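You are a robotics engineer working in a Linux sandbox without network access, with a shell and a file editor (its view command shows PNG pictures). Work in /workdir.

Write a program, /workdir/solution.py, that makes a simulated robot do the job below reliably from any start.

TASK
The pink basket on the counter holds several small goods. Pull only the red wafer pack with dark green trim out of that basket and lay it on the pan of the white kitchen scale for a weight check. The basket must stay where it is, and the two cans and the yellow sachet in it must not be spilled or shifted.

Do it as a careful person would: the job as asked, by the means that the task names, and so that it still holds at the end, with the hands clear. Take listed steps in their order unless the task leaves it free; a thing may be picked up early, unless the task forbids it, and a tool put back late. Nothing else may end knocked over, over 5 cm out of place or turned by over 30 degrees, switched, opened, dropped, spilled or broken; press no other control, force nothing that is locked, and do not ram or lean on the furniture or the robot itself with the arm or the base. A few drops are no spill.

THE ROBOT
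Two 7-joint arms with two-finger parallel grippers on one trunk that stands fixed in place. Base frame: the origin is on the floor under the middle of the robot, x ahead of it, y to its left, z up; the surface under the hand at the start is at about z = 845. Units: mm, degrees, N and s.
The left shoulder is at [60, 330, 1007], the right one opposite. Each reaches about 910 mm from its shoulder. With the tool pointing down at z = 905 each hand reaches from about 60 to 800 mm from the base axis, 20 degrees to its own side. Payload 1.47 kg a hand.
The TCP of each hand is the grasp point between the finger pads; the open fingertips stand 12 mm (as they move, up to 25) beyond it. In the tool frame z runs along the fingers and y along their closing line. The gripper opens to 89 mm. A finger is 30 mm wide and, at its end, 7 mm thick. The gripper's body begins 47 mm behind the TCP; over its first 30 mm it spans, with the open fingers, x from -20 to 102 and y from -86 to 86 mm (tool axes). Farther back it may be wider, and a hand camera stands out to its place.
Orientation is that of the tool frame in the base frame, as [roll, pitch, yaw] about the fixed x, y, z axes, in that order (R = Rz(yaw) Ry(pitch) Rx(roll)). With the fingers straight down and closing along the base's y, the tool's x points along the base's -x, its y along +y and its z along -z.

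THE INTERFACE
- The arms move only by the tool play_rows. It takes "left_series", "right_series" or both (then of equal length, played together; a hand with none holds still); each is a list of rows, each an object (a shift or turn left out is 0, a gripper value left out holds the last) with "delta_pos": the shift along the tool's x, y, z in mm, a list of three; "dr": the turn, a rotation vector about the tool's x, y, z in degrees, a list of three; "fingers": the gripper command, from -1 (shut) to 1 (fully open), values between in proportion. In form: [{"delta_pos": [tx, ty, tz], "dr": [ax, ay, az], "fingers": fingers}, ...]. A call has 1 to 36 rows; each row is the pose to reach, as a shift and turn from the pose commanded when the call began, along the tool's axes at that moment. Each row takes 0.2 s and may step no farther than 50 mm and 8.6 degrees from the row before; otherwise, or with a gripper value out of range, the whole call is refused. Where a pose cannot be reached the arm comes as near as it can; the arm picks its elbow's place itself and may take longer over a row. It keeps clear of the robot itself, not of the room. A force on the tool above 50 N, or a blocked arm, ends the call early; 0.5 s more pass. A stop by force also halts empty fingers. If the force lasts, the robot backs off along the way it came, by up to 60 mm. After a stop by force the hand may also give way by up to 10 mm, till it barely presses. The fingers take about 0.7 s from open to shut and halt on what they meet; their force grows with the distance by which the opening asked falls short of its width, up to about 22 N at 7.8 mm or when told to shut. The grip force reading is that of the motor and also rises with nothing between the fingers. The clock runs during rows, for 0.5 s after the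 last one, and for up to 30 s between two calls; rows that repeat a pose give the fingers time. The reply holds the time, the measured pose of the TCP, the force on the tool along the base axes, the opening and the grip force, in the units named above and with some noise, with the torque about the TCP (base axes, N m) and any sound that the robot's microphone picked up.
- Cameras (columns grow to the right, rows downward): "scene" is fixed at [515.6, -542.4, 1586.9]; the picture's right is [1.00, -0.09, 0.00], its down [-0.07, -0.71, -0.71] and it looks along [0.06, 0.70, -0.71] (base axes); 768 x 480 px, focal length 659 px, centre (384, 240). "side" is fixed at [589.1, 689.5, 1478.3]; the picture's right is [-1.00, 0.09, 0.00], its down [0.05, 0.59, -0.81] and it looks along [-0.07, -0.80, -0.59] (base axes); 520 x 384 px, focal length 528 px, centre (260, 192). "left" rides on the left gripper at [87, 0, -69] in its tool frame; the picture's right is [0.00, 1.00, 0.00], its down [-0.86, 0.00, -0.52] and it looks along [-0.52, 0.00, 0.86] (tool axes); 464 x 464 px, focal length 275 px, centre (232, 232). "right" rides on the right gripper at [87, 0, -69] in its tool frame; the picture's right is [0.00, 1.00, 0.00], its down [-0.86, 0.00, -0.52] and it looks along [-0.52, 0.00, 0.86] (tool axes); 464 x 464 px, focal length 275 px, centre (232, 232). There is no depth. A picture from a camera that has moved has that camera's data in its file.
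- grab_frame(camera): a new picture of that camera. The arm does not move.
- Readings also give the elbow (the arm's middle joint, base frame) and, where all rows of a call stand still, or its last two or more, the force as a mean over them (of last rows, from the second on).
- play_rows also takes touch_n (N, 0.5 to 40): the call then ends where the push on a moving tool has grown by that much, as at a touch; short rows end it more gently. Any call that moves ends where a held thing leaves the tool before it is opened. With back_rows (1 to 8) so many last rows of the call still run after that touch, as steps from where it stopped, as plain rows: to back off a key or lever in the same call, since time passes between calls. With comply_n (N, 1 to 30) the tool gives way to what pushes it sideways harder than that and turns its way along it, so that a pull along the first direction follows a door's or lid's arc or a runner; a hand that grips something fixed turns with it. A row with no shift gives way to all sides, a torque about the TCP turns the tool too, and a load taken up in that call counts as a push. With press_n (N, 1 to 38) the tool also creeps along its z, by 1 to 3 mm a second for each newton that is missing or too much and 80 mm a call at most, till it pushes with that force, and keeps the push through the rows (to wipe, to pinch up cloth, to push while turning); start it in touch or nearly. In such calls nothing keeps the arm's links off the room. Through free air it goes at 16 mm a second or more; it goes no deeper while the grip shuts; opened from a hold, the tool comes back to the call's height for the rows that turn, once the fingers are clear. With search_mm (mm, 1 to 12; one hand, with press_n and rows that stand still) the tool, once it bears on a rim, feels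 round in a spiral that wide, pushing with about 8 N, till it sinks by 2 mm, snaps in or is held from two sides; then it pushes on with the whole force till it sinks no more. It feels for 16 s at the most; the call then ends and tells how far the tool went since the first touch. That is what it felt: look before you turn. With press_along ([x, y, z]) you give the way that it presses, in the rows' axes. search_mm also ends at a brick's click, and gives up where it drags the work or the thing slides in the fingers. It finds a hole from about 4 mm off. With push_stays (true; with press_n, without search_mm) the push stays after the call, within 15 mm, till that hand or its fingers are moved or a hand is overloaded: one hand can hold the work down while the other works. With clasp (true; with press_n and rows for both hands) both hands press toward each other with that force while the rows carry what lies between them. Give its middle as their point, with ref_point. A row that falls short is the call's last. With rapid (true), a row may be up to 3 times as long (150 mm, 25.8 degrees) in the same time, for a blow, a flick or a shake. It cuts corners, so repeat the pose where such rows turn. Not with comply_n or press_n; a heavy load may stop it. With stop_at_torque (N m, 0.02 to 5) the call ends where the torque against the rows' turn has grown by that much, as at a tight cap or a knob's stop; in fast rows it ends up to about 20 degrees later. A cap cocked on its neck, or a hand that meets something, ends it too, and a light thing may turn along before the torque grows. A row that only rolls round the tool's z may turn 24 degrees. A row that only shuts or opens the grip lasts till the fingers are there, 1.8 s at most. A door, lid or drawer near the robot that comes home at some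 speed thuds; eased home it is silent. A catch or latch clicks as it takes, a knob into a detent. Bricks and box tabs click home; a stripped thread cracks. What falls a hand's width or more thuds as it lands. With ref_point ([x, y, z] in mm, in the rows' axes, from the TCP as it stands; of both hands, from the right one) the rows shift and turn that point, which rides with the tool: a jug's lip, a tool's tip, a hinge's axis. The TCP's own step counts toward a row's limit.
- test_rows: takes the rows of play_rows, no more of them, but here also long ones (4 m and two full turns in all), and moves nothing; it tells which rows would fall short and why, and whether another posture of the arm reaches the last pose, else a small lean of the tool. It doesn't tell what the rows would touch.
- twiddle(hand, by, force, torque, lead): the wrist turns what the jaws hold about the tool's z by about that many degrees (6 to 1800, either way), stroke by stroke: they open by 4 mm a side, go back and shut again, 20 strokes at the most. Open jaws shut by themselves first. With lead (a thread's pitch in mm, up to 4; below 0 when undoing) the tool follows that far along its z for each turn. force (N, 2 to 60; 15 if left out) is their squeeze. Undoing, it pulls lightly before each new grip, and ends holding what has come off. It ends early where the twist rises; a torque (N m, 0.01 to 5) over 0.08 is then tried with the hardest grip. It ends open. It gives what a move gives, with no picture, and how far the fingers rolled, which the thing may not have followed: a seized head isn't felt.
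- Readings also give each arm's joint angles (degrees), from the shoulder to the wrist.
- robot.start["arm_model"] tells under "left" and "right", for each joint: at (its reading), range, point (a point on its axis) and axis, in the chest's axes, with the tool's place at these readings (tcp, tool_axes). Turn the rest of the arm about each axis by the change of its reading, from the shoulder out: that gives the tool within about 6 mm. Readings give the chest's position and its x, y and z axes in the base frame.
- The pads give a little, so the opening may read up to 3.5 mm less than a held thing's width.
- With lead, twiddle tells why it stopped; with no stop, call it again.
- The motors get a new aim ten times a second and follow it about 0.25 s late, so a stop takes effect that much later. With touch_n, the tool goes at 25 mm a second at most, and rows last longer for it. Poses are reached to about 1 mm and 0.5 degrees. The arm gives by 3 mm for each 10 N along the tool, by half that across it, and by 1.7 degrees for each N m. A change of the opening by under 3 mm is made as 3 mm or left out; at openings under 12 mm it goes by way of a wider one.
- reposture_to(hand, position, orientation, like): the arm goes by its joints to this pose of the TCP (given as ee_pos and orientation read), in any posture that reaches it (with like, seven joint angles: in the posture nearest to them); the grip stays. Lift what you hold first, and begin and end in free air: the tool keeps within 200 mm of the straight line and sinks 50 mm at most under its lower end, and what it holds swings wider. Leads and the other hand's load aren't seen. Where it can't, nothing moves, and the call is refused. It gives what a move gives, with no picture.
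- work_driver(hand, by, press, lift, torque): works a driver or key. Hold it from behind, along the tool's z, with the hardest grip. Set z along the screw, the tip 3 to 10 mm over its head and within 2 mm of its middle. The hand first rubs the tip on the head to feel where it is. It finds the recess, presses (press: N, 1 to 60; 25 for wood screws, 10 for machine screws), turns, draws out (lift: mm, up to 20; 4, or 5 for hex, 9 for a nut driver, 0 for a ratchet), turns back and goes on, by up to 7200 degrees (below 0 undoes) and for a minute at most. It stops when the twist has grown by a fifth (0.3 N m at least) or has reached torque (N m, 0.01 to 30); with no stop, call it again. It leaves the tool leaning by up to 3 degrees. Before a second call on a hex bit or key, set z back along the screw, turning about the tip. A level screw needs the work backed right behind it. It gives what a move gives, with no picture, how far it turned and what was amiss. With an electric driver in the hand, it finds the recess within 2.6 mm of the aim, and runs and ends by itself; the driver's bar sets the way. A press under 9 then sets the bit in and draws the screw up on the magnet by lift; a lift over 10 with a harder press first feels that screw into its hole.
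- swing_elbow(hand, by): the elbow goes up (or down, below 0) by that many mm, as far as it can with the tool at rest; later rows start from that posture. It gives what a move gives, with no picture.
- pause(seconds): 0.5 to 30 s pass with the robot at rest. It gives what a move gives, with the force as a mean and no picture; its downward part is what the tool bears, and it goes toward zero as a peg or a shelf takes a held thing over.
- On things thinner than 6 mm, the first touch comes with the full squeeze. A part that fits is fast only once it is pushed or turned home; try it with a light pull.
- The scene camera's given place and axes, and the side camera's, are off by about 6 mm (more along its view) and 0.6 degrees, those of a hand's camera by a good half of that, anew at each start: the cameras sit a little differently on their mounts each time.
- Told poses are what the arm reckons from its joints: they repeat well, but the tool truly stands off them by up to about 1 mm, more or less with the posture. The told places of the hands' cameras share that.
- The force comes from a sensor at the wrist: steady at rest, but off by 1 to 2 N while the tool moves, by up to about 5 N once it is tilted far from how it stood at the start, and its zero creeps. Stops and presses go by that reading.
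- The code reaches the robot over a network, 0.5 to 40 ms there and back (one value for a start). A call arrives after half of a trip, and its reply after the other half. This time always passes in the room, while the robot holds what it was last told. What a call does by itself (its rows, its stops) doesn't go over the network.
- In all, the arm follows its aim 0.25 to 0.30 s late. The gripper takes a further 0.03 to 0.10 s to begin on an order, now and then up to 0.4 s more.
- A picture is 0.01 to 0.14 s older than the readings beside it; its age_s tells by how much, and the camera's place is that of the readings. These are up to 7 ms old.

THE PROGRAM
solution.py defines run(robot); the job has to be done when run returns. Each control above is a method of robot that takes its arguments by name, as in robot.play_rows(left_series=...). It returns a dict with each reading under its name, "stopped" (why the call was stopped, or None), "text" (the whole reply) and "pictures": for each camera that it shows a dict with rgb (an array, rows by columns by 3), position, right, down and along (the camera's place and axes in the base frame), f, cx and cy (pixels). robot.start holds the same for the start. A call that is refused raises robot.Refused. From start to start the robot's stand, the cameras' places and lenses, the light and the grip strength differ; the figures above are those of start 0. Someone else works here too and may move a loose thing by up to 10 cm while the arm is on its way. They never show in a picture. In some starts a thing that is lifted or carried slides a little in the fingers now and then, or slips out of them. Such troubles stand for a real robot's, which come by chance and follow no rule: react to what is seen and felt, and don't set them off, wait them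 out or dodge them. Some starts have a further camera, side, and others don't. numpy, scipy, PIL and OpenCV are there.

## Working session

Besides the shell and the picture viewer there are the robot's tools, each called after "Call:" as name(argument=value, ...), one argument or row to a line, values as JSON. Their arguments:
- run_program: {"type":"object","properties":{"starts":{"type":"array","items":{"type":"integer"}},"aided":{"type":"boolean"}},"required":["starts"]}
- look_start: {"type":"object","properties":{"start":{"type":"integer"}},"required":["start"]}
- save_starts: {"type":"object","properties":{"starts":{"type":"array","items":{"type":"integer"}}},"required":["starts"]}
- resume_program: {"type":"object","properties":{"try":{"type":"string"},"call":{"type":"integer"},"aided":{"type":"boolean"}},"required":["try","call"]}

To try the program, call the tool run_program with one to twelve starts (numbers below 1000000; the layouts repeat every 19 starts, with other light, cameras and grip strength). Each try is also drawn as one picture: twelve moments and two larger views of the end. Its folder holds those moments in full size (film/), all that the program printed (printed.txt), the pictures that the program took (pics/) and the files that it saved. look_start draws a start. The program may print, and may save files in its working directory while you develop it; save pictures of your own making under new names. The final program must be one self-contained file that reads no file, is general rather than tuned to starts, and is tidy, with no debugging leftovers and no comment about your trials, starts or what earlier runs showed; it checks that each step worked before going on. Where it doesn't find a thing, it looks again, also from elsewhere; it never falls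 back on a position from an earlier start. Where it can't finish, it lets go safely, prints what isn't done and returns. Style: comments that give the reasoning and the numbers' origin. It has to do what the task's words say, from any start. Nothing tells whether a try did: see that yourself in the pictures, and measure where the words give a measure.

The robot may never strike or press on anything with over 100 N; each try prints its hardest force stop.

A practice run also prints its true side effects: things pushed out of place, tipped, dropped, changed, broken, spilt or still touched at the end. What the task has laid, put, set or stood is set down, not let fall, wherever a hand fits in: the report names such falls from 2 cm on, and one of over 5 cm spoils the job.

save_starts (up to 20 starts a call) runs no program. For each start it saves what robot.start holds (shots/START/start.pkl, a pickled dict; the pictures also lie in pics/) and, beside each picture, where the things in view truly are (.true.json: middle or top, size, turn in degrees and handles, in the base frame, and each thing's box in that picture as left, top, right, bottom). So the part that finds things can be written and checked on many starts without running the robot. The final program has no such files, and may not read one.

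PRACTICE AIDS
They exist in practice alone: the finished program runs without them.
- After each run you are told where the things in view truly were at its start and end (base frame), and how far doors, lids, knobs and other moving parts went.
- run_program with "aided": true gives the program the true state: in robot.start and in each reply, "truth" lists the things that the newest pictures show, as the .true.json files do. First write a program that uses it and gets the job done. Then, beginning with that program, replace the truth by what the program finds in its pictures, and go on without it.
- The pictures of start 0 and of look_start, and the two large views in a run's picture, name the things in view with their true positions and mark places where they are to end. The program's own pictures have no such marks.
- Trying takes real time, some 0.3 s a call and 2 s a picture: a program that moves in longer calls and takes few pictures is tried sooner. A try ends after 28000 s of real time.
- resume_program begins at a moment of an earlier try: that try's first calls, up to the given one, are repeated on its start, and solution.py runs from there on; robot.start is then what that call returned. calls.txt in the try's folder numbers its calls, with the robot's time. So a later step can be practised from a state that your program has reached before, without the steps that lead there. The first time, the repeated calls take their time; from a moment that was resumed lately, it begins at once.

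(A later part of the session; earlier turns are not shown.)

```bash
cd /workdir && cp solution.py sol_v3_dev.py && wc -l solution.py && grep -n "DEV" solution.py && sed -n 1,380p solution.py
```

```text
1115 solution.py
243:        if not played or np.abs(self.pose - path[-1]).max() >= 5: print('  short', (self.pose - path[-1]).round().tolist(), str(self.reading['stopped'])[:90])  # DEV
244:        self.j4 = min(getattr(self, 'j4', 999), self.reading[f'{self.side}_joint angles'][3])  # DEV
545:        print(f'  held? area {own.sum()}')  # DEV
550:    print(f'  held? area {own.sum()} shift {shifts[np.argmax(match)]} match {max(match):.2f}')  # DEV
922:        print(f'  recheck {shift.round(1)} turn {np.degrees(np.arccos(min(1, now.axes[:, 0] @ pack.axes[:, 0]))):.0f} score {now.score:.2f}')  # DEV
1006:        print(f'  touched {touched} height {height:.1f} planned {pose[2]:.1f}')  # DEV
1063:        print('  grasp', grasp and (round(float(grasp.cost), 1), grasp.pose.round().tolist(), grasp.opening))  # DEV
1068:            print('  drag', drag and (round(float(drag.cost), 1), drag.start.round().tolist(), drag.shift.round().tolist()))  # DEV
1115:    print('least j4', job.arm.j4)  # DEV
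"""Take the red wafer pack out of the pink basket and lay it on the kitchen scale.

The right hand does the job.  It finds the basket and the scale, maps what stands
in and round them, and then works in rounds: look at the pack, grip it across its
width, carry it, set it down, look again.  A pack that was moved, has slipped or
lies badly simply starts another round; one that is too near a wall for the
fingers is first slid clear.  Units are mm, degrees and N, in the base frame.
"""
from dataclasses import dataclass, replace
from itertools import product

import cv2
import numpy as np
from scipy import ndimage, optimize
from scipy.spatial.transform import Rotation


class GiveUp(Exception):
    """The job cannot be taken any further."""


def unit(v):
    return v / np.linalg.norm(v)


def ramp(x, zero, one):
    return np.clip((x - zero) / (one - zero), 0, 1)


def band(x, rise, fall):
    return np.minimum(ramp(x, *rise), ramp(x, *fall[::-1]))


def bearing(v):
    return np.degrees(np.arctan2(v[1], v[0]))


def slope(v):
    return np.degrees(np.arcsin(np.clip(v[2], -1, 1)))


def yaw_axes(degrees):
    return Rotation.from_euler('z', degrees, degrees=True).as_matrix()


def disc(radius):
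    return cv2.getStructuringElement(cv2.MORPH_ELLIPSE, (2 * round(radius) + 1,) * 2)


def lattice(*coordinates):
    """Every combination of the given coordinates, one point a row."""
    return np.array(list(product(*coordinates)), float)


# ---------------------------------------------------------------- the things

@dataclass(frozen=True)
class Shape:
    """A rounded rectangle whose outline shows at `height` above the counter."""
    length: float
    width: float
    corner: float
    height: float

    def distance(self, along, across):
        """How far points lie outside the outline (below 0: inside)."""
        a = np.abs(along) - self.length / 2 + self.corner
        b = np.abs(across) - self.width / 2 + self.corner
        return (np.hypot(np.maximum(a, 0), np.maximum(b, 0))
                + np.minimum(np.maximum(a, b), 0) - self.corner)

    def weights(self, points, inside, outside):
        """A band inside the outline against one outside: a perfect match scores 1."""
        d = self.distance(points[..., 0], points[..., 1])
        inner, outer = (d < 0) & (d > -inside), (d >= 0) & (d < outside)
        return np.float32(inner / inner.sum() - outer / outer.sum()) / 2


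# The things' own measures.  Where they stand is always taken from the pictures.
BASKET = Shape(324, 224, 42, 68)
BASKET_FLOOR = 4            # above the counter
RIM_WIDTH, WALL_FOOT = 11, 18   # the wall slopes in from the rim's outer edge to its foot
SCALE = Shape(220, 170, 20, 18)
PAN_AT = (18, 0)            # in the scale's axes, whose first points away from the display
DISPLAY_AT, TARE_AT = (-86, 0), (-86, -55)
CANS = (Shape(64, 64, 32, 40), Shape(54, 54, 27, 88))
SACHET = Shape(110, 85, 1, 13)
PACK = Shape(100, 55, 1, 14)    # a pillow: its outline is the seam, half way up
PACK_HALF_THICKNESS = 10
NOMINAL_COUNTER = 845       # from the robot's description; only a first guess


@dataclass
class Found:
    """A shape as placed in the room; the columns of `axes` are length, width, normal."""
    shape: Shape
    centre: np.ndarray
    axes: np.ndarray
    score: float = 0.0

    def place(self, along, across, above=0.0):
        own = np.stack(np.broadcast_arrays(along, across, above), -1)
        return self.centre + own @ self.axes.T

    def distance(self, points):
        own = (points - self.centre) @ self.axes
        return self.shape.distance(own[..., 0], own[..., 1])

    def spread(self, above=0.0, apart=10):
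        """Points all over the shape."""
        sizes = self.shape.length, self.shape.width
        ticks = (np.linspace(-size / 2, size / 2, int(size / apart) + 2) for size in sizes)
        return self.place(*lattice(*ticks).T, above)

    def turned(self, degrees):
        return replace(self, axes=self.axes @ yaw_axes(degrees))

    def __str__(self):
        return f'{self.centre.round().tolist()}, turned {bearing(self.axes[:, 0]):.0f} degrees'


# ------------------------------------------------------------------ the hand

SHOULDER = np.array([60.0, -330.0, 1007.0])
WRIST_AT = np.array([0.0, 0.0, -270.0])     # this and the next ones are in the tool frame
CAMERA_AT = np.array([87.0, 0.0, -69.0])
CAMERA_AXES = np.array([[0, 1, 0], [-0.857, 0, -0.515], [-0.515, 0, 0.857]])
FULLY_OPEN = 89
CAMERA_LEAN = 31            # at this lean of the tool its camera looks straight down
FINGER_HALF_WIDTH = 15
# A finger's outer face, from side views: (mm behind its tip, mm outside its pad).
FINGER_OUTLINE = np.array([[0, 7], [18, 8], [36, 17], [56, 28], [76, 42], [90, 42]], float)
# The rest of the hand as boxes in the tool frame: body, camera, plug, wrist.
HAND_BOXES = (((-30, 30), (-52, 52), (-150, -55)), ((70, 104), (-18, 18), (-92, -47)),
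              ((-57, -30), (-18, 18), (-135, -88)), ((-45, 45), (-45, 45), (-290, -150)))


def tip_reach(opening):
    """How far the tips stand beyond the TCP: on their 55 mm links, 12 open and 25 shut."""
    return np.sqrt(55 ** 2 - (opening / 2 - 9) ** 2) - 30


def hand_points(*openings):
    """Points on the hand in the tool frame, with the fingers at each of the openings."""
    parts = [lattice(*(np.linspace(a, b, int((b - a) / 20) + 2) for a, b in box))
             for box in HAND_BOXES]
    behind = np.arange(0, 91, 6)
    outline = [(0, 0), *zip(behind, np.interp(behind, *FINGER_OUTLINE.T))]
    parts.append([[x, side * (opening / 2 + out), tip_reach(opening) - back]
                  for opening in openings for side in (-1, 1) for back, out in outline
                  for x in np.linspace(-FINGER_HALF_WIDTH, FINGER_HALF_WIDTH, 5)])
    return np.vstack(parts)


# A pose is (x, y, z, heading, lean, roll).  The camera sits on the side of the
# heading, a lean points the fingers that way, and the roll is about the heading.
TOOL_DOWN = np.diag([1.0, -1.0, -1.0])


def tool_axes(angles):
    heading, lean, roll = angles
    return Rotation.from_euler('ZXY', [heading, roll, -lean], degrees=True).as_matrix() @ TOOL_DOWN


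def wrist_heading(degrees):
    """The same heading within the turn that the last joint allows over the counter."""
    return (degrees + 160) % 360 - 160


def shifted(pose, by):
    return np.r_[pose[:3] + by, pose[3:]]


def at_height(pose, z):
    return np.r_[pose[:2], z, pose[3:]]


def leaning_more(pose):
    """The pose at ever more lean, which brings a far wrist nearer to the shoulder."""
    return [pose + [0, 0, 0, 0, more, 0] for more in range(0, 25, 3)]


def subdivide(start, path, step, turn):
    """Poses from `start` through the path, at most `step` mm and `turn` degrees apart."""
    poses = []
    for a, b in zip([start, *path], path):
        count = max(np.linalg.norm((b - a)[:3]) / step, np.abs(b - a)[3:].sum() / turn, 1)
        poses += list(np.linspace(a, b, int(np.ceil(count)) + 1)[1:])
    return poses


class Arm:
    """One arm, steered by poses in the base frame."""
    MOST_ROWS = 36
    TOUCH = 2.5     # above the force reading's 1 to 2 N of error in motion

    def __init__(self, robot, side):
        self.robot, self.side, self.reading = robot, side, robot.start

    @property
    def pose(self):
        axes = Rotation.from_euler('xyz', self.reading[f'{self.side}_orientation'], degrees=True)
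        heading, roll, pitch = (axes * Rotation.from_matrix(TOOL_DOWN)).as_euler('ZXY', degrees=True)
        return np.r_[self.reading[f'{self.side}_ee_pos'], wrist_heading(heading), -pitch, roll]

    @property
    def opening(self):
        return self.reading[f'{self.side}_width']

    def series(self, poses, opening=None):
        here = self.pose
        axes = tool_axes(here[3:])
        rows = []
        for pose in poses:
            turn = Rotation.from_matrix(axes.T @ tool_axes(pose[3:])).as_rotvec(degrees=True)
            rows.append({'delta_pos': ((pose - here)[:3] @ axes).tolist(), 'dr': turn.tolist()})
            if opening is not None:
                rows[-1]['fingers'] = 2 * opening / FULLY_OPEN - 1
        return {f'{self.side}_series': rows}

    def reaches(self, *path):
        """With 15 mm to spare: at full stretch the elbow can snap through and stay stuck."""
        wrists = (pose[:3] + tool_axes(pose[3:]) @ WRIST_AT for pose in path)
        path = [shifted(pose, 15 * unit(wrist - SHOULDER)) for pose, wrist in zip(path, wrists)]
        rows = self.series(subdivide(self.pose, path, 150, 40))
        return 'every row is in reach' in self.robot.test_rows(**rows)['text']

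    def first_in_reach(self, paths):
        return next((path for path in paths if self.reaches(*path)), None)

    def play(self, poses, opening=None, **stops):
        for first in range(0, len(poses), self.MOST_ROWS):
            rows = self.series(poses[first:first + self.MOST_ROWS], opening)
            self.reading = self.robot.play_rows(**rows, **stops)
            if self.reading['stopped']:
                return False
        return True

    def move(self, *path, step=30, opening=None):
        """Go through free air; tells whether the hand got there."""
        # The last pose is repeated, so that the arm is at rest for a picture.
        played = self.play(subdivide(self.pose, path, step, 7.5) + [path[-1]], opening)
        if not played or np.abs(self.pose - path[-1]).max() >= 5: print('  short', (self.pose - path[-1]).round().tolist(), str(self.reading['stopped'])[:90])  # DEV
        self.j4 = min(getattr(self, 'j4', 999), self.reading[f'{self.side}_joint angles'][3])  # DEV
        return played and np.abs(self.pose - path[-1]).max() < 5

    def feel(self, pose, step=2, touch=TOUCH):
        """Creep toward a pose; tells whether a touch ended it."""
        return not self.play(subdivide(self.pose, [pose], step, 2), touch_n=touch)

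    def set_fingers(self, opening):
        self.play([self.pose], opening)


# ------------------------------------------------------------------ pictures

class View:
    """A picture, its camera, and how much each pixel looks like each thing."""

    def __init__(self, picture, gains=1.0, offset=np.zeros(3), hidden=None, cans=()):
        self.axes = np.array([picture['right'], picture['down'], picture['along']], float)
        self.position = picture['position'] + offset @ self.axes
        self.f, self.middle = picture['f'], np.array([picture['cx'], picture['cy']]) - 0.5
        rgb = cv2.GaussianBlur(np.float32(picture['rgb'][..., :3]) / 255, (0, 0), 0.7)
        self.rgb = rgb * np.float32(gains)
        self.shown = np.float32(np.ones(rgb.shape[:2]) if hidden is None else ~hidden)
        self.cans, self.signed = cans, {}
        # Hues: basket near -18, pack near 0, wood and sachet 25 to 45.  The dark
        # green trim greys in the basket's pink light, so it is told by not being warm.
        hue, sat, val = cv2.split(cv2.cvtColor(self.rgb, cv2.COLOR_RGB2HSV))
        hue = (hue + 90) % 360 - 90
        warmth = 1 - self.rgb[..., 1] / np.maximum(self.rgb[..., 0], 0.02)
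        lit = ramp(val, 0.10, 0.18)
        self.colours = {
            'pink': band(hue, (-50, -40), (-11, -7)) * ramp(sat, 0.10, 0.20) * lit,
            'red': band(hue, (-9, -5), (8, 13)) * ramp(sat, 0.45, 0.58) * ramp(val, 0.22, 0.45),
            'green': ramp(warmth, -0.06, -0.16) * ramp(val, 0.72, 0.60) * lit,
            'greyish': ramp(warmth, 0.10, 0.0) * ramp(val, 0.72, 0.60) * lit,
            'yellow': band(hue, (14, 20), (62, 75)) * ramp(sat, 0.35, 0.50) * ramp(val, 0.25, 0.35),
            'white': ramp(sat, 0.30, 0.20) * ramp(val, 0.35, 0.50),
            'tin': ramp(warmth, 0.19, 0.12) * ramp(sat, 0.58, 0.48) * ramp(val, 0.20, 0.30),
        }

    def colour(self, name):
        if name not in self.colours:
            self.mark_pack()
        return self.colours[name]

    def mark_pack(self):
        """The pack is red along both sides, with its trim and print in between."""
        red = self.colours['red'] * self.shown
        turn = np.linspace(0, 2 * np.pi, 24)[:, None]
        for can in self.cans:   # their sides mirror the basket in a red much like the pack's
            radius = can.shape.corner + 3
            ends = can.place(radius * np.cos(turn), radius * np.sin(turn), [0, -can.shape.height])
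            outline = cv2.convexHull(np.int32(self.project(ends.reshape(-1, 3))))
            red *= cv2.fillConvexPoly(np.ones_like(red), outline, 0.2)
        # The trim is 15 mm wide; the widest gap, a picture of chocolate, is 35.
        per_mm = self.f / max(self.position[2] - NOMINAL_COUNTER - 20, 100)
        trim = self.colours['green'] * cv2.dilate(red, disc(18 * per_mm))
        between = cv2.morphologyEx(np.maximum(red, trim), cv2.MORPH_CLOSE, disc(18 * per_mm)) * self.shown
        self.colours['pack'] = between * ramp(self.colours['pink'] + self.colours['yellow'], 1, 0)
        self.colours['trim'] = between * self.colours['greyish']

    def evidence(self, name):
        """For a thing (above 0) or against it (below 0); 0 where nothing shows."""
        if name not in self.signed:
            own = self.colour(name)
            signed = 2 * own - 1
            if name == 'pack':  # white may be its print or glare, so that counts half
                other = sum(weight * self.colour(other) for other, weight in
                            (('pink', 1), ('yellow', 1), ('white', 0.5 * (1 - own))))
                signed = own + self.colour('trim') - np.minimum(other, 1)
            self.signed[name] = cv2.GaussianBlur(np.float32(signed * self.shown), (0, 0), 1.0)
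        return self.signed[name]

    def project(self, points):
        p = (points - self.position) @ self.axes.T
        return self.middle + self.f * p[..., :2] / np.maximum(p[..., 2:], 1.0)

    def on_level(self, pixels, z):
        """The points at height z that these pixels show."""
        xy = (pixels - self.middle) / self.f
        rays = np.concatenate([xy, np.ones_like(xy[..., :1])], -1) @ self.axes
        return self.position + rays * ((z - self.position[2]) / rays[..., 2])[..., None]

    def sample(self, image, points):
        pixels = np.float32(np.clip(self.project(points), -9, 9999))
        if pixels.ndim == 2:
            return cv2.remap(image, pixels[None], None, cv2.INTER_LINEAR)[0]
        return cv2.remap(image, pixels, None, cv2.INTER_LINEAR)


class HandCamera:
    """The right hand's camera, corrected for its colour cast and its seat on the mount."""

    def __init__(self, robot):
        self.robot, self.gains, self.offset = robot, 1.0, np.zeros(3)
        self.brightest = 0

    def grab(self):
        return self.robot.grab_frame(camera='right')['pictures']['right']

    def view(self, picture, opening, cans=()):
        hidden = sum(self.finger(picture, opening, side, self.offset) for side in (-1, 1))
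        hidden = ndimage.binary_dilation(hidden, iterations=6)
        hidden[int(0.915 * len(hidden)):] = True    # the gripper's body
        return View(picture, self.gains, self.offset, hidden, cans)

    @staticmethod
    def finger(picture, opening, side, offset):
        """The pixels that one finger covers."""
        mask = np.zeros(picture['rgb'].shape[:2], np.uint8)
        for piece in zip(FINGER_OUTLINE[:-2], FINGER_OUTLINE[1:]):
            corners = np.array([[x, side * (opening / 2 + y), tip_reach(opening) - back]
                                for back, out in piece for y in (0, out)
                                for x in (-FINGER_HALF_WIDTH, FINGER_HALF_WIDTH)])
            p = (corners - CAMERA_AT) @ CAMERA_AXES.T - offset
            pixels = [picture['cx'], picture['cy']] + picture['f'] * p[:, :2] / p[:, 2:]
            cv2.fillConvexPoly(mask, cv2.convexHull(np.int32(pixels)), 1)
        return mask

    def check_mount(self, picture):
        """Take the camera's true seat from where the fully open fingertips show."""
        # The fingers alone stay dark in every picture, whatever passes behind them.
        self.brightest = np.maximum(self.brightest, picture['rgb'].max(-1))
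        light = np.float32(ramp(np.float32(self.brightest), 70, 130))
        shifts, play = [], 25
        for side in (-1, 1):
            finger = self.finger(picture, FULLY_OPEN, side, np.zeros(3))
            edge = ndimage.distance_transform_edt(1 - finger) - ndimage.distance_transform_edt(finger)
            weights = np.sign(edge) * (np.abs(edge) <= 6)
            weights[finger.any(1).argmax() + 60:] = 0   # only the tip's outline is exact
            rows, cols = (slice(i.min(), i.max() + 1) for i in np.nonzero(weights))
            area = light[rows.start - play:rows.stop + play, cols.start - play:cols.stop + play]
            fit = cv2.matchTemplate(area, np.float32(weights[rows, cols]), cv2.TM_CCORR)
            _, best, _, at = cv2.minMaxLoc(fit)
            if best < 0.65 * (weights > 0).sum():
                return
            shifts.append(np.array(at) - play)
```

```bash
cd /workdir && sed -n 380,760p solution.py
```

```text
            shifts.append(np.array(at) - play)
        left, right = shifts
        if abs(left[1] - right[1]) <= 5:
            # The tips are 108 mm from the lens, and their rounding looks like 2 px of shift.
            per_pixel = 108 / picture['f']
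            aside = -((left + right) / 2 - [0, 2]) * per_pixel
            self.offset = np.r_[aside, (right[0] - left[0]) * per_pixel * 108 / FULLY_OPEN]

    def balance(self, views, scale):
        """Make the scale's pan grey, going by those of its pixels that are not burnt out."""
        pan = scale.place(*(PAN_AT + lattice(range(-60, 61, 3), range(-60, 61, 3))).T)
        rgb = np.vstack([v.sample(v.rgb / np.float32(self.gains), pan) for v in views])
        rgb = rgb[rgb.min(1) > 0.3]
        if len(rgb):
            usable = rgb[rgb.max(1) < 0.97]
            white = np.median(usable if len(usable) > 50 else rgb, 0)
            self.gains = white.mean() / white


# ------------------------------------------------------------ finding things

def level_grid(centre, reach, cell):
    steps = np.arange(-int(reach / cell), int(reach / cell) + 1) * cell
    x, y = np.meshgrid(steps, steps, indexing='ij')
    return centre + np.stack([x, y, np.zeros_like(x)], -1)


def mean_evidence(views, name, points):
    total = sum(v.sample(v.evidence(name), points) for v in views)
    return total / np.maximum(sum(v.sample(v.shown, points) for v in views), 1)


def search(views, name, shape, centre, reach, bands, cell, allowed=None):
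    """The best level place for a shape within `reach` of `centre`, to a cell and 10 degrees."""
    size = np.hypot(shape.length, shape.width) / 2 + bands[1]
    grid, patch = level_grid(centre, reach + size, cell), level_grid(np.zeros(3), size, cell)
    evidence = mean_evidence(views, name, grid)
    usable = np.abs(grid - centre).max(-1) <= reach
    if allowed:
        usable &= allowed(grid)
    best = Found(shape, centre, np.eye(3), -1)
    for yaw in range(0, 1 if shape.length == shape.width else 180, 10):
        weights = shape.weights(patch @ yaw_axes(yaw), *bands)
        scores = np.where(usable, cv2.filter2D(evidence, -1, weights), -1)
        at = np.unravel_index(scores.argmax(), scores.shape)
        if scores[at] > best.score:
            best = Found(shape, grid[at], yaw_axes(yaw), float(scores[at]))
    return best


def refine(views, name, guess, inside, free_height=False):
    """Slide and turn a shape in its own plane (and off it, if free) onto its outline."""
    grid = level_grid(np.array([1.0, 1.0, 0.0]), guess.shape.length / 2 + 8, 2)
    weights = guess.shape.weights(grid, inside, 6)
    points, weights = grid[weights != 0], weights[weights != 0]

    def moved(q):   # the turn is scaled so that one unit moves the shape's ends by 1 mm
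        centre = guess.place(q[0], q[1], q[3] if free_height else 0)
        return replace(guess.turned(q[2] * 115 / guess.shape.length), centre=centre)

    def misfit(q):
        thing = moved(q)
        return -float(weights @ mean_evidence(views, name, thing.centre + points @ thing.axes.T))

    q = np.zeros(4 if free_height else 3)
    for step in (8, 3):
        simplex = q + step * np.eye(len(q) + 1, len(q), -1)
        q = optimize.minimize(misfit, q, method='Nelder-Mead', options={
            'initial_simplex': simplex, 'xatol': 0.2, 'fatol': 1e-3}).x
    return replace(moved(q), score=-misfit(q))


def stereo(pair, box, low, high):
    """For a box of the first view's pixels: the points shown, and how well the views agree."""
    first, second = pair
    pixels = np.stack(np.mgrid[box][::-1], -1)
    corners = pixels[[0, 0, -1, -1], [0, -1, -1, 0]]
    # Level planes are tried in steps of half a pixel of parallax.
    depths = first.position[2] - np.array([low, high])
    parallax = first.f * np.linalg.norm(first.position - second.position) / depths
    heights = first.position[2] - 1 / np.linspace(*1 / depths, int(2 * np.ptp(parallax)) + 2)

    def mean(image):
        return cv2.blur(image, (7, 7))

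    def moments(a, b):
        return (mean(a * b) - mean(a) * mean(b)) @ np.ones(3, np.float32)

    a = first.rgb[box]
    spread, whole = moments(a, a), mean(first.shown[box]) > 0.99
    best, height = np.zeros(whole.shape, np.float32), np.full(whole.shape, float(low))
    for z in heights:
        warp = cv2.getPerspectiveTransform(
            np.float32(second.project(first.on_level(corners, z))), np.float32(corners - corners[0]))
        b, shown = (cv2.warpPerspective(image, warp, whole.shape[::-1])
                    for image in (second.rgb, second.shown))
        # The constant is the cameras' grain: plain surfaces must not seem to agree.
        match = 2 * moments(a, b) / (spread + moments(b, b) + 6e-4) * (whole & (mean(shown) > 0.99))
        height[match > best] = z
        best = np.maximum(best, match)
    return first.on_level(pixels, height), best


def fit_plane(points):
    """Middle and upward normal of the plane most points lie near; the pack bulges by 6 mm."""
    trios = points[np.random.default_rng(0).integers(len(points), size=(200, 3))]
    normals = np.cross(trios[:, 1] - trios[:, 0], trios[:, 2] - trios[:, 0])
    near = max((np.abs((points - trio[0]) @ normal) < 6 * np.linalg.norm(normal)
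                for trio, normal in zip(trios, normals)), key=np.sum)
    for _ in range(3):
        middle = points[near].mean(0)
        normal = np.linalg.svd(points[near] - middle, full_matrices=False)[2][2]
        near = np.abs((points - middle) @ normal) < 8
    return middle, normal if normal[2] > 0 else -normal


def fit_pack(pair, rough):
    """The pack's full pose, tilt included, from a rough place in the first view."""
    first = pair[0]
    corners = np.int32(first.project(rough.place([-60, -60, 60, 60], [-36, 36, 36, -36])))
    near = cv2.fillConvexPoly(np.zeros(first.shown.shape, np.uint8), corners, 1) > 0
    own = ndimage.binary_opening(near & (first.colour('pack') > 0.4))
    own = ndimage.binary_fill_holes(ndimage.binary_closing(own, iterations=3))
    if own.sum() < 300:
        return None
    box = ndimage.find_objects(np.uint8(own))[0]
    points, match = stereo(pair, box, rough.centre[2] - 35, rough.centre[2] + 100)
    points = points[ndimage.binary_erosion(own, iterations=2)[box] & (match > 0.7)]
    if len(points) < 150:
        return None
    middle, normal = fit_plane(points)
    across = unit(np.cross(normal, rough.axes[:, 0]))
    guess = Found(PACK, middle - 2 * normal, np.column_stack([np.cross(across, normal), across, normal]))
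    # Seen at a slant it may look wider than long, so both ways are tried.
    return max((refine(pair, 'pack', guess.turned(turn), 28) for turn in (0, 90)),
               key=lambda pack: pack.score)


def find_pack(pair, near, counter):
    """The pack, if it shows within 250 mm of a place.

    Where glare or a fold hides its trim, its outline has to match all the better.
    """
    centre, passed_over = np.r_[near[:2], counter + 25], []

    def untried(grid):
        return np.all([np.linalg.norm(grid - p, axis=-1) > 45 for p in passed_over], 0)

    for _ in range(3):
        # The rough shape is on the short side, as a leaning pack looks from above.
        rough = search(pair[:1], 'pack', Shape(80, 50, 1, 0), centre, 250, (25, 8), 3, untried)
        passed_over.append(rough.centre)
        pack = fit_pack(pair, rough) if rough.score > 0.15 else None
        if pack:
            trim = np.mean([v.sample(v.colour('trim'), pack.spread(apart=2)) for v in pair])
            if pack.score > (0.3 if trim > 0.02 else 0.55):
                return pack
    return None


def rides_along(before, after):
    """Whether the pack's print stays put in the picture while the hand steps sideways."""
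    own = ndimage.binary_erosion(before.colour('pack') > 0.3, iterations=2)
    own[:, np.abs(np.arange(own.shape[1]) - before.middle[0]) > 0.4 * before.f] = False
    if own.sum() < 600:     # a tenth of what shows of a pack that is held level
        print(f'  held? area {own.sum()}')  # DEV
        return False
    a, b = (view.rgb - cv2.blur(view.rgb, (11, 11)) for view in (before, after))
    shifts = np.arange(-40, 41)
    match = [unit(a[own].ravel()) @ unit(np.roll(b, shift, 1)[own].ravel()) for shift in shifts]
    print(f'  held? area {own.sum()} shift {shifts[np.argmax(match)]} match {max(match):.2f}')  # DEV
    # A 12 mm step shifts whatever lies on the counter by 10 px or more.
    return abs(shifts[np.argmax(match)]) <= 4 and max(match) > 0.4


def find_basket(views, near, counter):
    rough = search(views, 'pink', BASKET, np.r_[near[:2], counter + BASKET.height], 130, (35, 20), 5)
    return refine(views, 'pink', refine(views, 'pink', rough, 20, True), 6, True)


def find_scale(views, near, counter, reach=130):
    rough = search(views, 'white', SCALE, np.r_[near[:2], counter + SCALE.height], reach, (85, 15), 5)
    return refine(views, 'white', rough, 8)


def facing_from_display(views, scale):
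    """The scale turned so that its first axis points away from the darker end."""
    def brightness(way):
        display = way.place(*(DISPLAY_AT + lattice(range(-9, 10, 3), range(-24, 25, 3))).T)
        return np.mean([v.sample(v.rgb, display) for v in views])
    return min(scale, scale.turned(180), key=brightness)


def find_cans(views, basket, counter):
    """Both lids.  The low wide one looks like the high narrow one, so each order is tried."""
    def in_order(shapes):
        cans = []

        def free(grid):
            return np.all([basket.distance(grid) < -25, *(c.distance(grid) > 15 for c in cans)], 0)

        for shape in shapes:
            centre = np.r_[basket.centre[:2], counter + shape.height]
            cans.append(search(views, 'tin', shape, centre, 170, (32, 8), 2, free))
        return cans
    return max(map(in_order, (CANS, CANS[::-1])), key=lambda cans: sum(c.score for c in cans))


def find_sachet(views, basket, counter):
    centre = np.r_[basket.centre[:2], counter + SACHET.height - 4]
    rough = search(views, 'yellow', SACHET, centre, 130, (42, 8), 3,
                   lambda grid: basket.distance(grid) < -45)
    return refine(views, 'yellow', rough, 20)


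def find_clutter(pair, counter):
    """Points on whatever else stands on the counter."""
    points, match = stereo(pair, tuple(map(slice, (0, 0), pair[0].shown.shape)), counter - 20, counter + 240)
    z = np.float32(points[..., 2])
    steady = np.abs(z - cv2.medianBlur(z, 5)) < 8
    return points[ndimage.binary_opening((match > 0.85) & steady & (z > counter + 25), np.ones((5, 5)))]


# ------------------------------------------------------------------ planning

class Terrain:
    """Height maps: the ground that a fingertip may touch, and things that it may not."""
    CELL = 2
    # Clearances tried for the hand, with what each costs; the camera is good to about 3 mm.
    MARGINS = {10: 0.0, 6: 0.7, 4: 2.0}
    WIDE = 14

    def __init__(self, counter, basket, scale, goods, clutter):
        grid = level_grid((basket.centre + scale.centre) / 2, 460, self.CELL)
        self.corner = grid[0, 0, :2]
        wall, deck = basket.distance(grid), scale.distance(grid)
        self.ground = counter + np.select([wall < 0, deck < 0], [BASKET_FLOOR, SCALE.height], 0)
        rim = BASKET_FLOOR + (BASKET.height - BASKET_FLOOR) * ramp(wall, -WALL_FOOT, -RIM_WIDTH)
        tare = Found(Shape(28, 28, 14, SCALE.height + 6), scale.place(*TARE_AT), np.eye(3))
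        things = np.where((wall < 0) & (wall > -WALL_FOOT), rim, -np.inf)
        for thing in (*goods, tare):
            things[thing.distance(grid) < 0] = thing.shape.height
        # Stereo gets only patches of a bottle and often misses its plain cap, so
        # what it saw is widened by 20 mm and doubled in height, up to a tall bottle's.
        seen = np.zeros(things.shape)
        np.maximum.at(seen, self.cells(clutter), np.minimum(2 * (clutter[:, 2] - counter), 220))
        seen = self.widened(seen * (np.minimum(wall, deck) > 20), 20)
        self.things = counter + np.where(seen > 0, np.maximum(seen, things), things)
        self.maps = {margin: (self.widened(self.ground, margin) + 1.5,
                              self.widened(self.things, margin) + margin / 2)
                     for margin in (*self.MARGINS, self.WIDE)}

    def widened(self, heights, by):
        return cv2.dilate(np.float32(heights), disc(by / self.CELL))

    def cells(self, points):
        index = np.rint((points[..., :2] - self.corner) / self.CELL).astype(int)
        return tuple(np.moveaxis(index.clip(0, len(self.ground) - 1), -1, 0))

    def lowest(self, places, offsets, margin):
        """Lowest TCP heights over places for the hand's points: (off the ground, off things)."""
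        cells = self.cells(places[..., None, :2] + offsets[:, :2])
        return [(heights[cells] - offsets[:, 2]).max(-1) for heights in self.maps[margin]]

    def clear_height(self, start, end, points):
        """The TCP height at which the points pass well over everything from pose to pose."""
        return max(max(self.lowest(pose, points @ tool_axes(pose[3:]).T, self.WIDE))
                   for pose in [start, *subdivide(start, [end], 10, 8)])


@dataclass
class Grasp:
    cost: float
    pose: np.ndarray
    opening: float
    deepest: float      # the TCP height that it would take if nothing were in the way
    level_lean: float   # the lean at which the held pack is level


@dataclass
class Drag:
    cost: float
    start: np.ndarray
    shift: np.ndarray


def pad_centre(grip):
    """The spot between the pads that should meet the pack's seam."""
    return np.array([0, 0, tip_reach(grip) - 8])


def plan_grasps(terrain, pack, grip, laying, failed=(), quick=False):
    """Ways to take the pack across its width from straight above, cheapest first.

    Each term of the cost is about 1 where a grip begins to be doubtful.
    """
    skews, rolls, openings = ((0,), (0,), (76,)) if quick else ((0, -8, 8, -16, 16), (0, -10, 10), (80, 72, 65))
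    alongs = np.array([0, -12, 12] if quick else [0, -8, 8, -16, 16, -24, 24])
    grasps = []
    for opening in openings:
        sweep = hand_points(*np.linspace(opening, grip, 5))
        for way, skew, lean, roll in product((pack, pack.turned(180)), skews, range(-10, 51, 10), rolls):
            gap = (opening - PACK.width) / 2 - FINGER_HALF_WIDTH * np.tan(np.radians(abs(skew)))
            if gap < 4:
                continue
            angles = wrist_heading(bearing(way.axes[:, 1]) - 90 + skew), lean, roll
            axes = tool_axes(angles)
            seam = way.place(alongs, 0)
            seam[:, 2] = np.maximum(seam[:, 2], terrain.ground[terrain.cells(seam)] + PACK_HALF_THICKNESS)
            tcp = seam - axes @ pad_centre(grip)
            level_lean = lean - slope(way.axes[:, 0])
            cost = ((alongs / 14) ** 2 + (skew / 10) ** 2 + (max(10 - gap, 0) / 4) ** 2
                    + (roll / 15) ** 2 + ((roll - slope(way.axes[:, 1])) / 20) ** 2
                    + min(((level_lean - laying_lean(laying, level_lean)) / 15) ** 2, 4)
                    + (max(lean - 30, 0) / 15) ** 2 + abs(angles[0] - laying[3]) / 200)
            for margin, price in terrain.MARGINS.items():
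                off_ground, off_things = terrain.lowest(tcp, sweep @ axes.T, margin)
                # Aim 6 mm deep, in case the pack is lower than it looked.  Pads that
                # stay over 9 mm above the seam would ride up over the pillow.
                deepest = tcp[:, 2] - 6
                z = np.max([deepest, off_ground, off_things], 0)
                short = z - tcp[:, 2]
                total = cost + price + (np.maximum(short - 3, 0) / 3) ** 2
                grasps += [Grasp(total[i], np.r_[tcp[i, :2], z[i], angles], opening, deepest[i], level_lean)
                           for i in np.flatnonzero(short < 9)]
    for grasp in grasps:    # what has failed once is put back behind its alternatives
        grasp.cost += sum(1.5 * np.exp(-np.sum(((grasp.pose - pose) / 15) ** 2)) for pose in failed)
    return sorted(grasps, key=lambda grasp: grasp.cost)


def laying_lean(laying, level_lean):
    """As near to level as the arm's reach allows, and with the hand still well up."""
    return np.clip(level_lean, laying[4], max(laying[4], 38))


def plan_slides(terrain, pack, grip, laying):
    """(cost, shift) for each free slide over the ground after which the pack can be gripped."""
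    ground = terrain.ground[terrain.cells(pack.centre)]
    flat = Found(PACK, np.r_[pack.centre[:2], ground + PACK_HALF_THICKNESS],
                 yaw_axes(bearing(pack.axes[:, 1]) - 90))
    in_the_way = np.maximum(terrain.things, terrain.ground) > ground + 5

    def overlap(shift):
        return in_the_way[terrain.cells(flat.spread() + shift)].mean()

    slides = []
    for heading in range(0, 360, 15):
        for distance in range(15, 76, 10):
            shift = yaw_axes(heading)[:, 0] * distance
            if max(overlap(shift), overlap(shift * (1 - 5 / distance))) > overlap(0):
                break
            grasps = plan_grasps(terrain, replace(flat, centre=flat.centre + shift), grip, laying, quick=True)
            if grasps:
                slides.append((grasps[0].cost + distance / 80 + 15 * overlap(shift), shift))
    return sorted(slides, key=lambda slide: slide[0])


def plan_drags(terrain, pack, grip, laying, failed):
    """Ways to press the shut fingertips on the pack and slide it clear, cheapest first."""
    hand = hand_points(0)
    spots = pack.place(*lattice((0, -15, 15, -30, 30), (0, -10, 10)).T)
    arms = (spots - pack.centre) * [1, 1, 0]
    # 5 mm off the ground the tips sit in a dent of their own, with 1 to 2 N.
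    spots[:, 2] = terrain.ground[terrain.cells(spots)] + 5
    drags = []
    for cost, shift in plan_slides(terrain, pack, grip, laying)[:8]:
        # Drawn from off its middle or pushed from behind it, the pack would swing round.
        way = unit(shift)
        cost = cost + (np.cross(arms, way)[:, 2] / 15) ** 2 + (np.minimum(arms @ way, 0) / 25) ** 2
        for turn, lean, roll in product(range(0, 360, 90), (10, 25), (0, -12, 12, -24, 24)):
            angles = wrist_heading(bearing(pack.axes[:, 1]) + turn), lean, roll
            offsets = hand @ tool_axes(angles).T
            tcp = spots - offsets[offsets[:, 2] < offsets[:, 2].min() + 4].mean(0)
            tcp[:, 2] = spots[:, 2] - offsets[:, 2].min()
            track = tcp + np.linspace(0, 1, 6)[:, None, None] * shift
            for margin, price in terrain.MARGINS.items():
                clear = np.max(terrain.lowest(track, offsets, margin), (0, 1)) <= tcp[:, 2]
                total = cost + price + (roll / 40) ** 2 + abs(angles[0] - laying[3]) / 200
                drags += [Drag(total[i], np.r_[tcp[i], angles], shift) for i in np.flatnonzero(clear)]
    for drag in drags:
        drag.cost += sum(1.5 * np.exp(-np.sum(((drag.start - pose) / 15) ** 2)) for pose in failed)
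```

```bash
cd /workdir && sed -n 760,1120p solution.py
```

```text
        drag.cost += sum(1.5 * np.exp(-np.sum(((drag.start - pose) / 15) ** 2)) for pose in failed)
    return sorted(drags, key=lambda drag: drag.cost)


# ------------------------------------------------------------------- the job

class Job:
    ROUNDS = 14
    # The pack is a soft pouch that gives no force to go by: it holds once pinched to
    # under half its width.  The crease stays, so each new grip has to be narrower.
    GRIPS = (20, 14, 9, 4, 0)
    OVERVIEW, CLOSE_UP = 455, 325   # camera heights above the counter
    BASELINE = 80

    def __init__(self, robot):
        self.robot, self.arm, self.camera = robot, Arm(robot, 'right'), HandCamera(robot)
        self.counter = NOMINAL_COUNTER
        self.basket = self.scale = self.sachet = self.terrain = None
        self.cans, self.clutter = (), np.zeros((0, 3))
        self.grips_made, self.gripping, self.failed = 0, False, []

    # -- moving and looking

    def rise_to(self, z):
        here = self.arm.pose
        if here[2] > z - 10:
            return True
        up = self.arm.first_in_reach([pose] for pose in leaning_more(at_height(here, z)))
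        return bool(up) and self.arm.move(*up, step=20)

    def go_over(self, pose, opening):
        """Up, across and down to a pose with an empty hand."""
        safe = self.counter + 260   # until the room is mapped: over any bottle
        if self.terrain:
            safe = self.terrain.clear_height(self.arm.pose, pose, hand_points(self.arm.opening, opening)) + 15
        if not self.rise_to(safe):
            return False
        above = at_height(pose, max(pose[2], safe))
        path = self.arm.first_in_reach([top, pose] for top in leaning_more(above))
        return bool(path) and self.arm.move(*path, opening=opening)

    def look(self):
        return self.camera.view(self.camera.grab(), self.arm.opening, self.cans)

    def look_down(self, target, height):
        """A stereo pair from over a place, or from as near to it as the arm reaches."""
        angles = bearing(target - SHOULDER), CAMERA_LEAN, 0
        axes = tool_axes(angles)
        over = np.r_[np.r_[target[:2], self.counter + height] - axes @ CAMERA_AT, angles]

        def pair(back):
            middle = shifted(over, -back * yaw_axes(angles[0])[:, 0])
            poses = [shifted(middle, side * self.BASELINE / 2 * axes[:, 1]) for side in (1, -1)]
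            safe = self.terrain.clear_height(*poses, hand_points(FULLY_OPEN)) + 15 if self.terrain else 0
            return [at_height(pose, max(pose[2], safe)) for pose in poses]

        # A little way back keeps the target in the half of the picture above the fingers.
        poses = self.arm.first_in_reach(map(pair, range(30, 280, 40)))
        if not poses:
            return None
        pictures = []
        for pose in poses:
            if not self.go_over(pose, FULLY_OPEN):
                return None
            pictures.append(self.camera.grab())
            self.camera.check_mount(pictures[-1])
        return pictures

    def views(self, pictures, cans=()):
        return [self.camera.view(picture, FULLY_OPEN, cans) for picture in pictures]

    def map_terrain(self):
        goods = [*self.cans, self.sachet]
        self.terrain = Terrain(self.counter, self.basket, self.scale, goods, self.clutter)

    # -- finding things

    def park_left_arm(self):
        """Out to its own side, where the right arm need not give way to it."""
        left = Arm(self.robot, 'left')
        if not left.move(np.r_[300, 450, max(left.pose[2], 1180), left.pose[3:]]):
            raise GiveUp('the left arm could not be moved aside')

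    def survey(self):
        """Find the basket and the scale roughly, then closely from above."""
        middle = np.array([550.0, 0.0, self.counter])   # of the counter within the arms' reach
        views = [View(picture) for picture in self.robot.start['pictures'].values()]
        for aside in (None, 0, -250, 250):
            if aside is not None:
                views = self.views(self.look_down(middle + [0, aside, 0], self.OVERVIEW) or [])
            views.append(View(self.robot.grab_frame(camera='scene')['pictures']['scene']))
            basket = search(views, 'pink', BASKET, middle + [0, 0, 55], 500, (25, 25), 8)
            scale = search(views, 'white', SCALE, middle + [0, 0, SCALE.height], 500, (85, 20), 8)
            if basket.score > 0.15 and scale.score > 0.35 and self.survey_closely(basket, scale):
                return
        raise GiveUp('the basket, its goods and the scale were not all found')

    def survey_closely(self, basket, scale):
        overview = self.look_down((basket.centre + 2 * scale.centre) / 3, self.OVERVIEW)
        close_up = overview and self.look_down(basket.centre, self.CLOSE_UP)
        if not close_up:
            return False
        self.camera.balance(self.views(overview), scale)
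        overview, close_up = self.views(overview), self.views(close_up)
        basket = find_basket(close_up, basket.centre, self.counter)
        counter = basket.centre[2] - BASKET.height
        scale = facing_from_display(overview, find_scale(overview, scale.centre, counter))
        cans = find_cans(overview + close_up, basket, counter)
        sachet = find_sachet(close_up, basket, counter)
        if min(basket.score, scale.score) < 0.45 or min(t.score for t in (*cans, sachet)) < 0.35:
            return False
        self.counter, self.basket, self.scale, self.cans, self.sachet = counter, basket, scale, cans, sachet
        self.clutter = find_clutter(overview, counter)
        self.map_terrain()
        print(f'Basket at {basket}; scale at {scale}.')
        return True

    def follow_scale(self, views):
        scale = find_scale(views, self.scale.centre, self.counter)
        if scale.score > 0.5:
            self.scale = max(scale, scale.turned(180), key=lambda s: s.axes[:, 0] @ self.scale.axes[:, 0])

    def follow_basket(self, views):
        """Loose things may have been moved; what does not show well keeps its place."""
        basket = find_basket(views, self.basket.centre, self.counter)
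        if basket.score > 0.55:
            self.basket = basket
        cans = find_cans(views, self.basket, self.counter)
        if min(can.score for can in cans) > 0.6:
            self.cans = cans
        sachet = find_sachet(views, self.basket, self.counter)
        if sachet.score > 0.45:
            self.sachet = sachet

    def locate_pack(self, near):
        """Look down where the pack should be, then from all round and higher up."""
        spots = [(near, self.CLOSE_UP)]
        spots += [(near + 120 * yaw_axes(turn)[:, 0], self.CLOSE_UP) for turn in (0, 180, 90, 270)]
        spots += [(thing.centre, self.OVERVIEW) for thing in (self.basket, self.scale)]
        for spot, height in spots:
            for last in (False, True):
                pictures = self.look_down(spot, height)
                if not pictures:
                    break
                views = self.views(pictures)
                self.follow_basket(views)
                self.follow_scale(views)
                self.map_terrain()
                # The second try is for a pack that lies on or against a can.
                pack = (find_pack(self.views(pictures, self.cans), spot, self.counter)
                        or find_pack(views, spot, self.counter))
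                if not pack:
                    break
                if last or (height == self.CLOSE_UP and np.linalg.norm((pack.centre - spot)[:2]) < 90):
                    return pack
                spot, height = pack.centre, self.CLOSE_UP   # far off the middle it is measured poorly
        raise GiveUp('the wafer pack was not found')

    def pack_shift(self, pack):
        """How far the pack is off its place in a new picture, or None if it has been moved."""
        now = refine([self.look()], 'pack', pack, 28)
        shift = now.centre - pack.centre
        print(f'  recheck {shift.round(1)} turn {np.degrees(np.arccos(min(1, now.axes[:, 0] @ pack.axes[:, 0]))):.0f} score {now.score:.2f}')  # DEV
        # Camera error gives a few mm; the fit along the pack is the looser one.
        along, across, _ = np.abs(shift @ pack.axes)
        if now.score > 0.2 and along < 15 and across < 9 and now.axes[:, 0] @ pack.axes[:, 0] > 0.975:
            return shift * [1, 1, 0]
        return None

    def holds_pack(self):
        """Asked twice, since a pack that slides a little just then fails the first time."""
        here = self.arm.pose
        aside = shifted(here, 12 * tool_axes(here[3:])[:, 1] * [1, 1, 0])
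        for _ in range(2):
            views = []
            for pose in (aside, here):
                self.arm.move(pose, step=15)
                views.append(self.look())
            if rides_along(*views):
                return True
        self.gripping = False
        return False

    # -- handling the pack

    def laying_pose(self):
        """Over the pan, in line with the scale, leaning no more than the reach calls for."""
        pan = self.scale.place(*PAN_AT)
        outward = bearing(pan - SHOULDER)
        off_axis = (bearing(self.scale.axes[:, 0]) - outward + 45) % 90 - 45
        upright = np.r_[pan[:2], pan[2] + 60, outward + np.clip(off_axis, -25, 25), 15, 0]
        path = self.arm.first_in_reach([pose] for pose in leaning_more(upright))
        if not path:
            raise GiveUp('the pan is out of reach')
        return path[0]

    def cheapest_in_reach(self, plans, pose_of):
        out_of_reach = []
        for plan in plans:
            pose = pose_of(plan)
            if len(out_of_reach) < 25 and all(np.abs(pose - p)[3:].max() > 9 for p in out_of_reach):
                if self.arm.reaches(shifted(pose, [0, 0, 90]), pose):
                    return plan
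                out_of_reach.append(pose)
        return None

    def drag(self, pack, drag):
        hover = at_height(drag.start, max(drag.start[2] + pack.spread()[:, 2].max() - self.counter + 10,
                                          self.terrain.clear_height(drag.start, drag.start, hand_points(0))))
        self.failed.append(drag.start)  # once it has worked, the pack is no longer there
        if not self.go_over(hover, 0):
            return
        self.arm.feel(drag.start, step=2, touch=3)
        # Higher up, the touch was not the flattened pack but something else.
        if self.arm.pose[2] < drag.start[2] + 12:
            self.arm.feel(shifted(self.arm.pose, drag.shift), step=4, touch=4)

    def pick(self, pack, grasp, grip):
        """Come down on the pack and pinch it; returns the pack's points in the tool frame."""
        pose, axes = grasp.pose, tool_axes(grasp.pose[3:])
        points = hand_points(grasp.opening)
        over_pack = pack.centre[2] + PACK_HALF_THICKNESS + 10 - (points @ axes[2]).min()
        hover = max(over_pack, pose[2] + 15, self.terrain.clear_height(pose, pose, points))
        shift = self.pack_shift(pack) if self.go_over(at_height(pose, hover), grasp.opening) else None
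        if shift is None:
            print('The pack is not where it was.')
            return None
        # From this near the camera errs least, so the aim is put right by what it sees.
        pack, pose = replace(pack, centre=pack.centre + shift), shifted(pose, shift)
        self.arm.move(at_height(pose, hover))
        if self.arm.feel(pose, step=3) and self.arm.pose[2] > pose[2] + 5:
            print('The hand met something above the pack.')
            return None
        if self.pack_shift(pack) is None:
            print('The pack is no longer between the fingers.')
            return None
        # The grip needs the tips within a mm or two of the ground, which is finer than
        # sight.  So they close up, which draws the knuckles in from the walls, feel
        # for it, and rise by as much as they will advance in shutting.
        snug = PACK.width + 4
        self.arm.set_fingers(snug)
        room = (tip_reach(grip) - tip_reach(snug)) * -axes[2, 2] + 0.5
        _, off_things = self.terrain.lowest(grasp.pose, hand_points(snug, grip) @ axes.T, min(Terrain.MARGINS))
        touched = self.arm.feel(at_height(pose, max(pose[2] - room - 7, off_things)), step=1.5)
        height = self.arm.pose[2] + room
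        height = max(height if touched else min(height, pose[2]), grasp.deepest, off_things)
        print(f'  touched {touched} height {height:.1f} planned {pose[2]:.1f}')  # DEV
        self.arm.move(at_height(pose, height))
        self.arm.set_fingers(grip)
        self.grips_made, self.gripping = self.grips_made + 1, True
        return (pack.spread(-PACK_HALF_THICKNESS) - self.arm.pose[:3]) @ axes

    def way_to_pan(self, load, laying):
        """Poses from here to just over the pan, none higher than what lies ahead calls for."""
        here, angles = self.arm.pose, laying[3:]
        end = np.r_[self.scale.place(*PAN_AT) - tool_axes(angles) @ load.mean(0), angles]
        # It turns where it was lifted, and so crosses the rim end first.
        way = np.array([here, *subdivide(here, [np.r_[here[:3], angles], end], 30, 30)])
        points = np.vstack([hand_points(self.arm.opening), load + [0, 0, 20]])  # its ends may sag
        clear = [self.terrain.clear_height(a, b, points) for a, b in zip(way, way[1:])]
        way[:, 2] = [max(clear[max(i - 1, 0):]) for i in range(len(way))]
        return way

    def take_to_pan(self, load, laying):
        """Carry the gripped pack to just over the pan; tells whether it is still held."""
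        lift, top = [], self.way_to_pan(load, laying)[0]
        if self.basket.distance(top[:3]) > 0:   # it may lie partly under the rim's overhang
            top = shifted(top, 20 * unit((top[:3] - self.basket.centre) * [1, 1, 0]))
            lift.append(at_height(top, self.arm.pose[2] + 12))
        self.arm.move(*lift, at_height(top, max(top[2], self.arm.pose[2] + 25)), step=15)
        for _ in range(8):  # each time that the pack slides in the fingers, the arm stops
            if not self.holds_pack():
                return False
            self.follow_scale([self.look()])
            way = self.arm.first_in_reach(self.way_to_pan(load, pose) for pose in leaning_more(laying))
            if way is None:
                break
            if np.abs(self.arm.pose - way[-1]).max() < 8:
                return True
            self.arm.move(*way, step=20)
        raise GiveUp('the way to the pan is blocked')

    def set_down(self):
        """Lower the pack till the fingertips touch, then let go; tells whether they did touch."""
        reach = (hand_points(self.arm.opening) @ tool_axes(self.arm.pose[3:])[2]).min()
        touched = self.arm.feel(at_height(self.arm.pose, self.counter - 8 - reach))
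        self.arm.move(shifted(self.arm.pose, [0, 0, 2]))
        self.arm.set_fingers(PACK.width + 17)
        self.gripping = False
        return touched

    def lies_on_pan(self, pack):
        """Level, on the pan's middle (it is 146 by 140) and nowhere over the scale's edge."""
        off = pack.centre - self.scale.place(*PAN_AT)
        return (np.linalg.norm(off[:2]) < 28 and off[2] < 25 and pack.axes[2, 2] > 0.9
                and self.scale.distance(pack.spread()).max() < 0)

    def work_on(self, pack):
        """One round; tells whether it ended with the pack set down."""
        grip = self.GRIPS[min(self.grips_made, len(self.GRIPS) - 1)]
        laying = self.laying_pose()
        grasps = plan_grasps(self.terrain, pack, grip, laying, self.failed)
        grasp = self.cheapest_in_reach(grasps, lambda plan: plan.pose)
        print('  grasp', grasp and (round(float(grasp.cost), 1), grasp.pose.round().tolist(), grasp.opening))  # DEV
        detour = 1.5    # what a drag costs beyond the grasp that follows it
        if grasp is None or grasp.cost > detour + 1:
            drags = plan_drags(self.terrain, pack, grip, laying, self.failed)
            drag = self.cheapest_in_reach(drags, lambda plan: plan.start)
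            print('  drag', drag and (round(float(drag.cost), 1), drag.start.round().tolist(), drag.shift.round().tolist()))  # DEV
            if drag and (grasp is None or drag.cost + detour < grasp.cost):
                print('Sliding the pack to where the fingers fit round it.')
                self.drag(pack, drag)
                return False
        if grasp is None:
            raise GiveUp('the fingers do not fit round the pack where it lies')
        load = self.pick(pack, grasp, grip)
        if load is None:
            self.failed.append(grasp.pose)
            return False
        laying[4] = laying_lean(laying, grasp.level_lean)
        if not self.take_to_pan(load, laying):
            print('The pack has left the fingers.')
            return False
        return self.set_down()

    def do(self):
        self.park_left_arm()
        self.survey()
        near, set_down = self.basket.centre, False
        for _ in range(self.ROUNDS):
            pack = self.locate_pack(near)
            print(f'Wafer pack at {pack}.')
            # A pack that fell onto the pan is taken up again and set down properly.
            if set_down and self.lies_on_pan(pack):
                return
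            set_down = self.work_on(pack)
            near = self.arm.pose[:3]
        raise GiveUp('it would not stay in the fingers or on the pan')

    def withdraw(self):
        """Put down whatever is held, and leave the hand open and well above everything."""
        if self.gripping:
            self.set_down()
        self.rise_to(self.counter + 200)
        self.arm.set_fingers(FULLY_OPEN)


def run(robot):
    job = Job(robot)
    try:
        job.do()
        print('Done: the wafer pack lies on the pan of the scale.')
    except (GiveUp, robot.Refused) as why:
        print(f'Not done: the wafer pack is not laid on the pan ({why}).')
    job.withdraw()
    print('least j4', job.arm.j4)  # DEV
```

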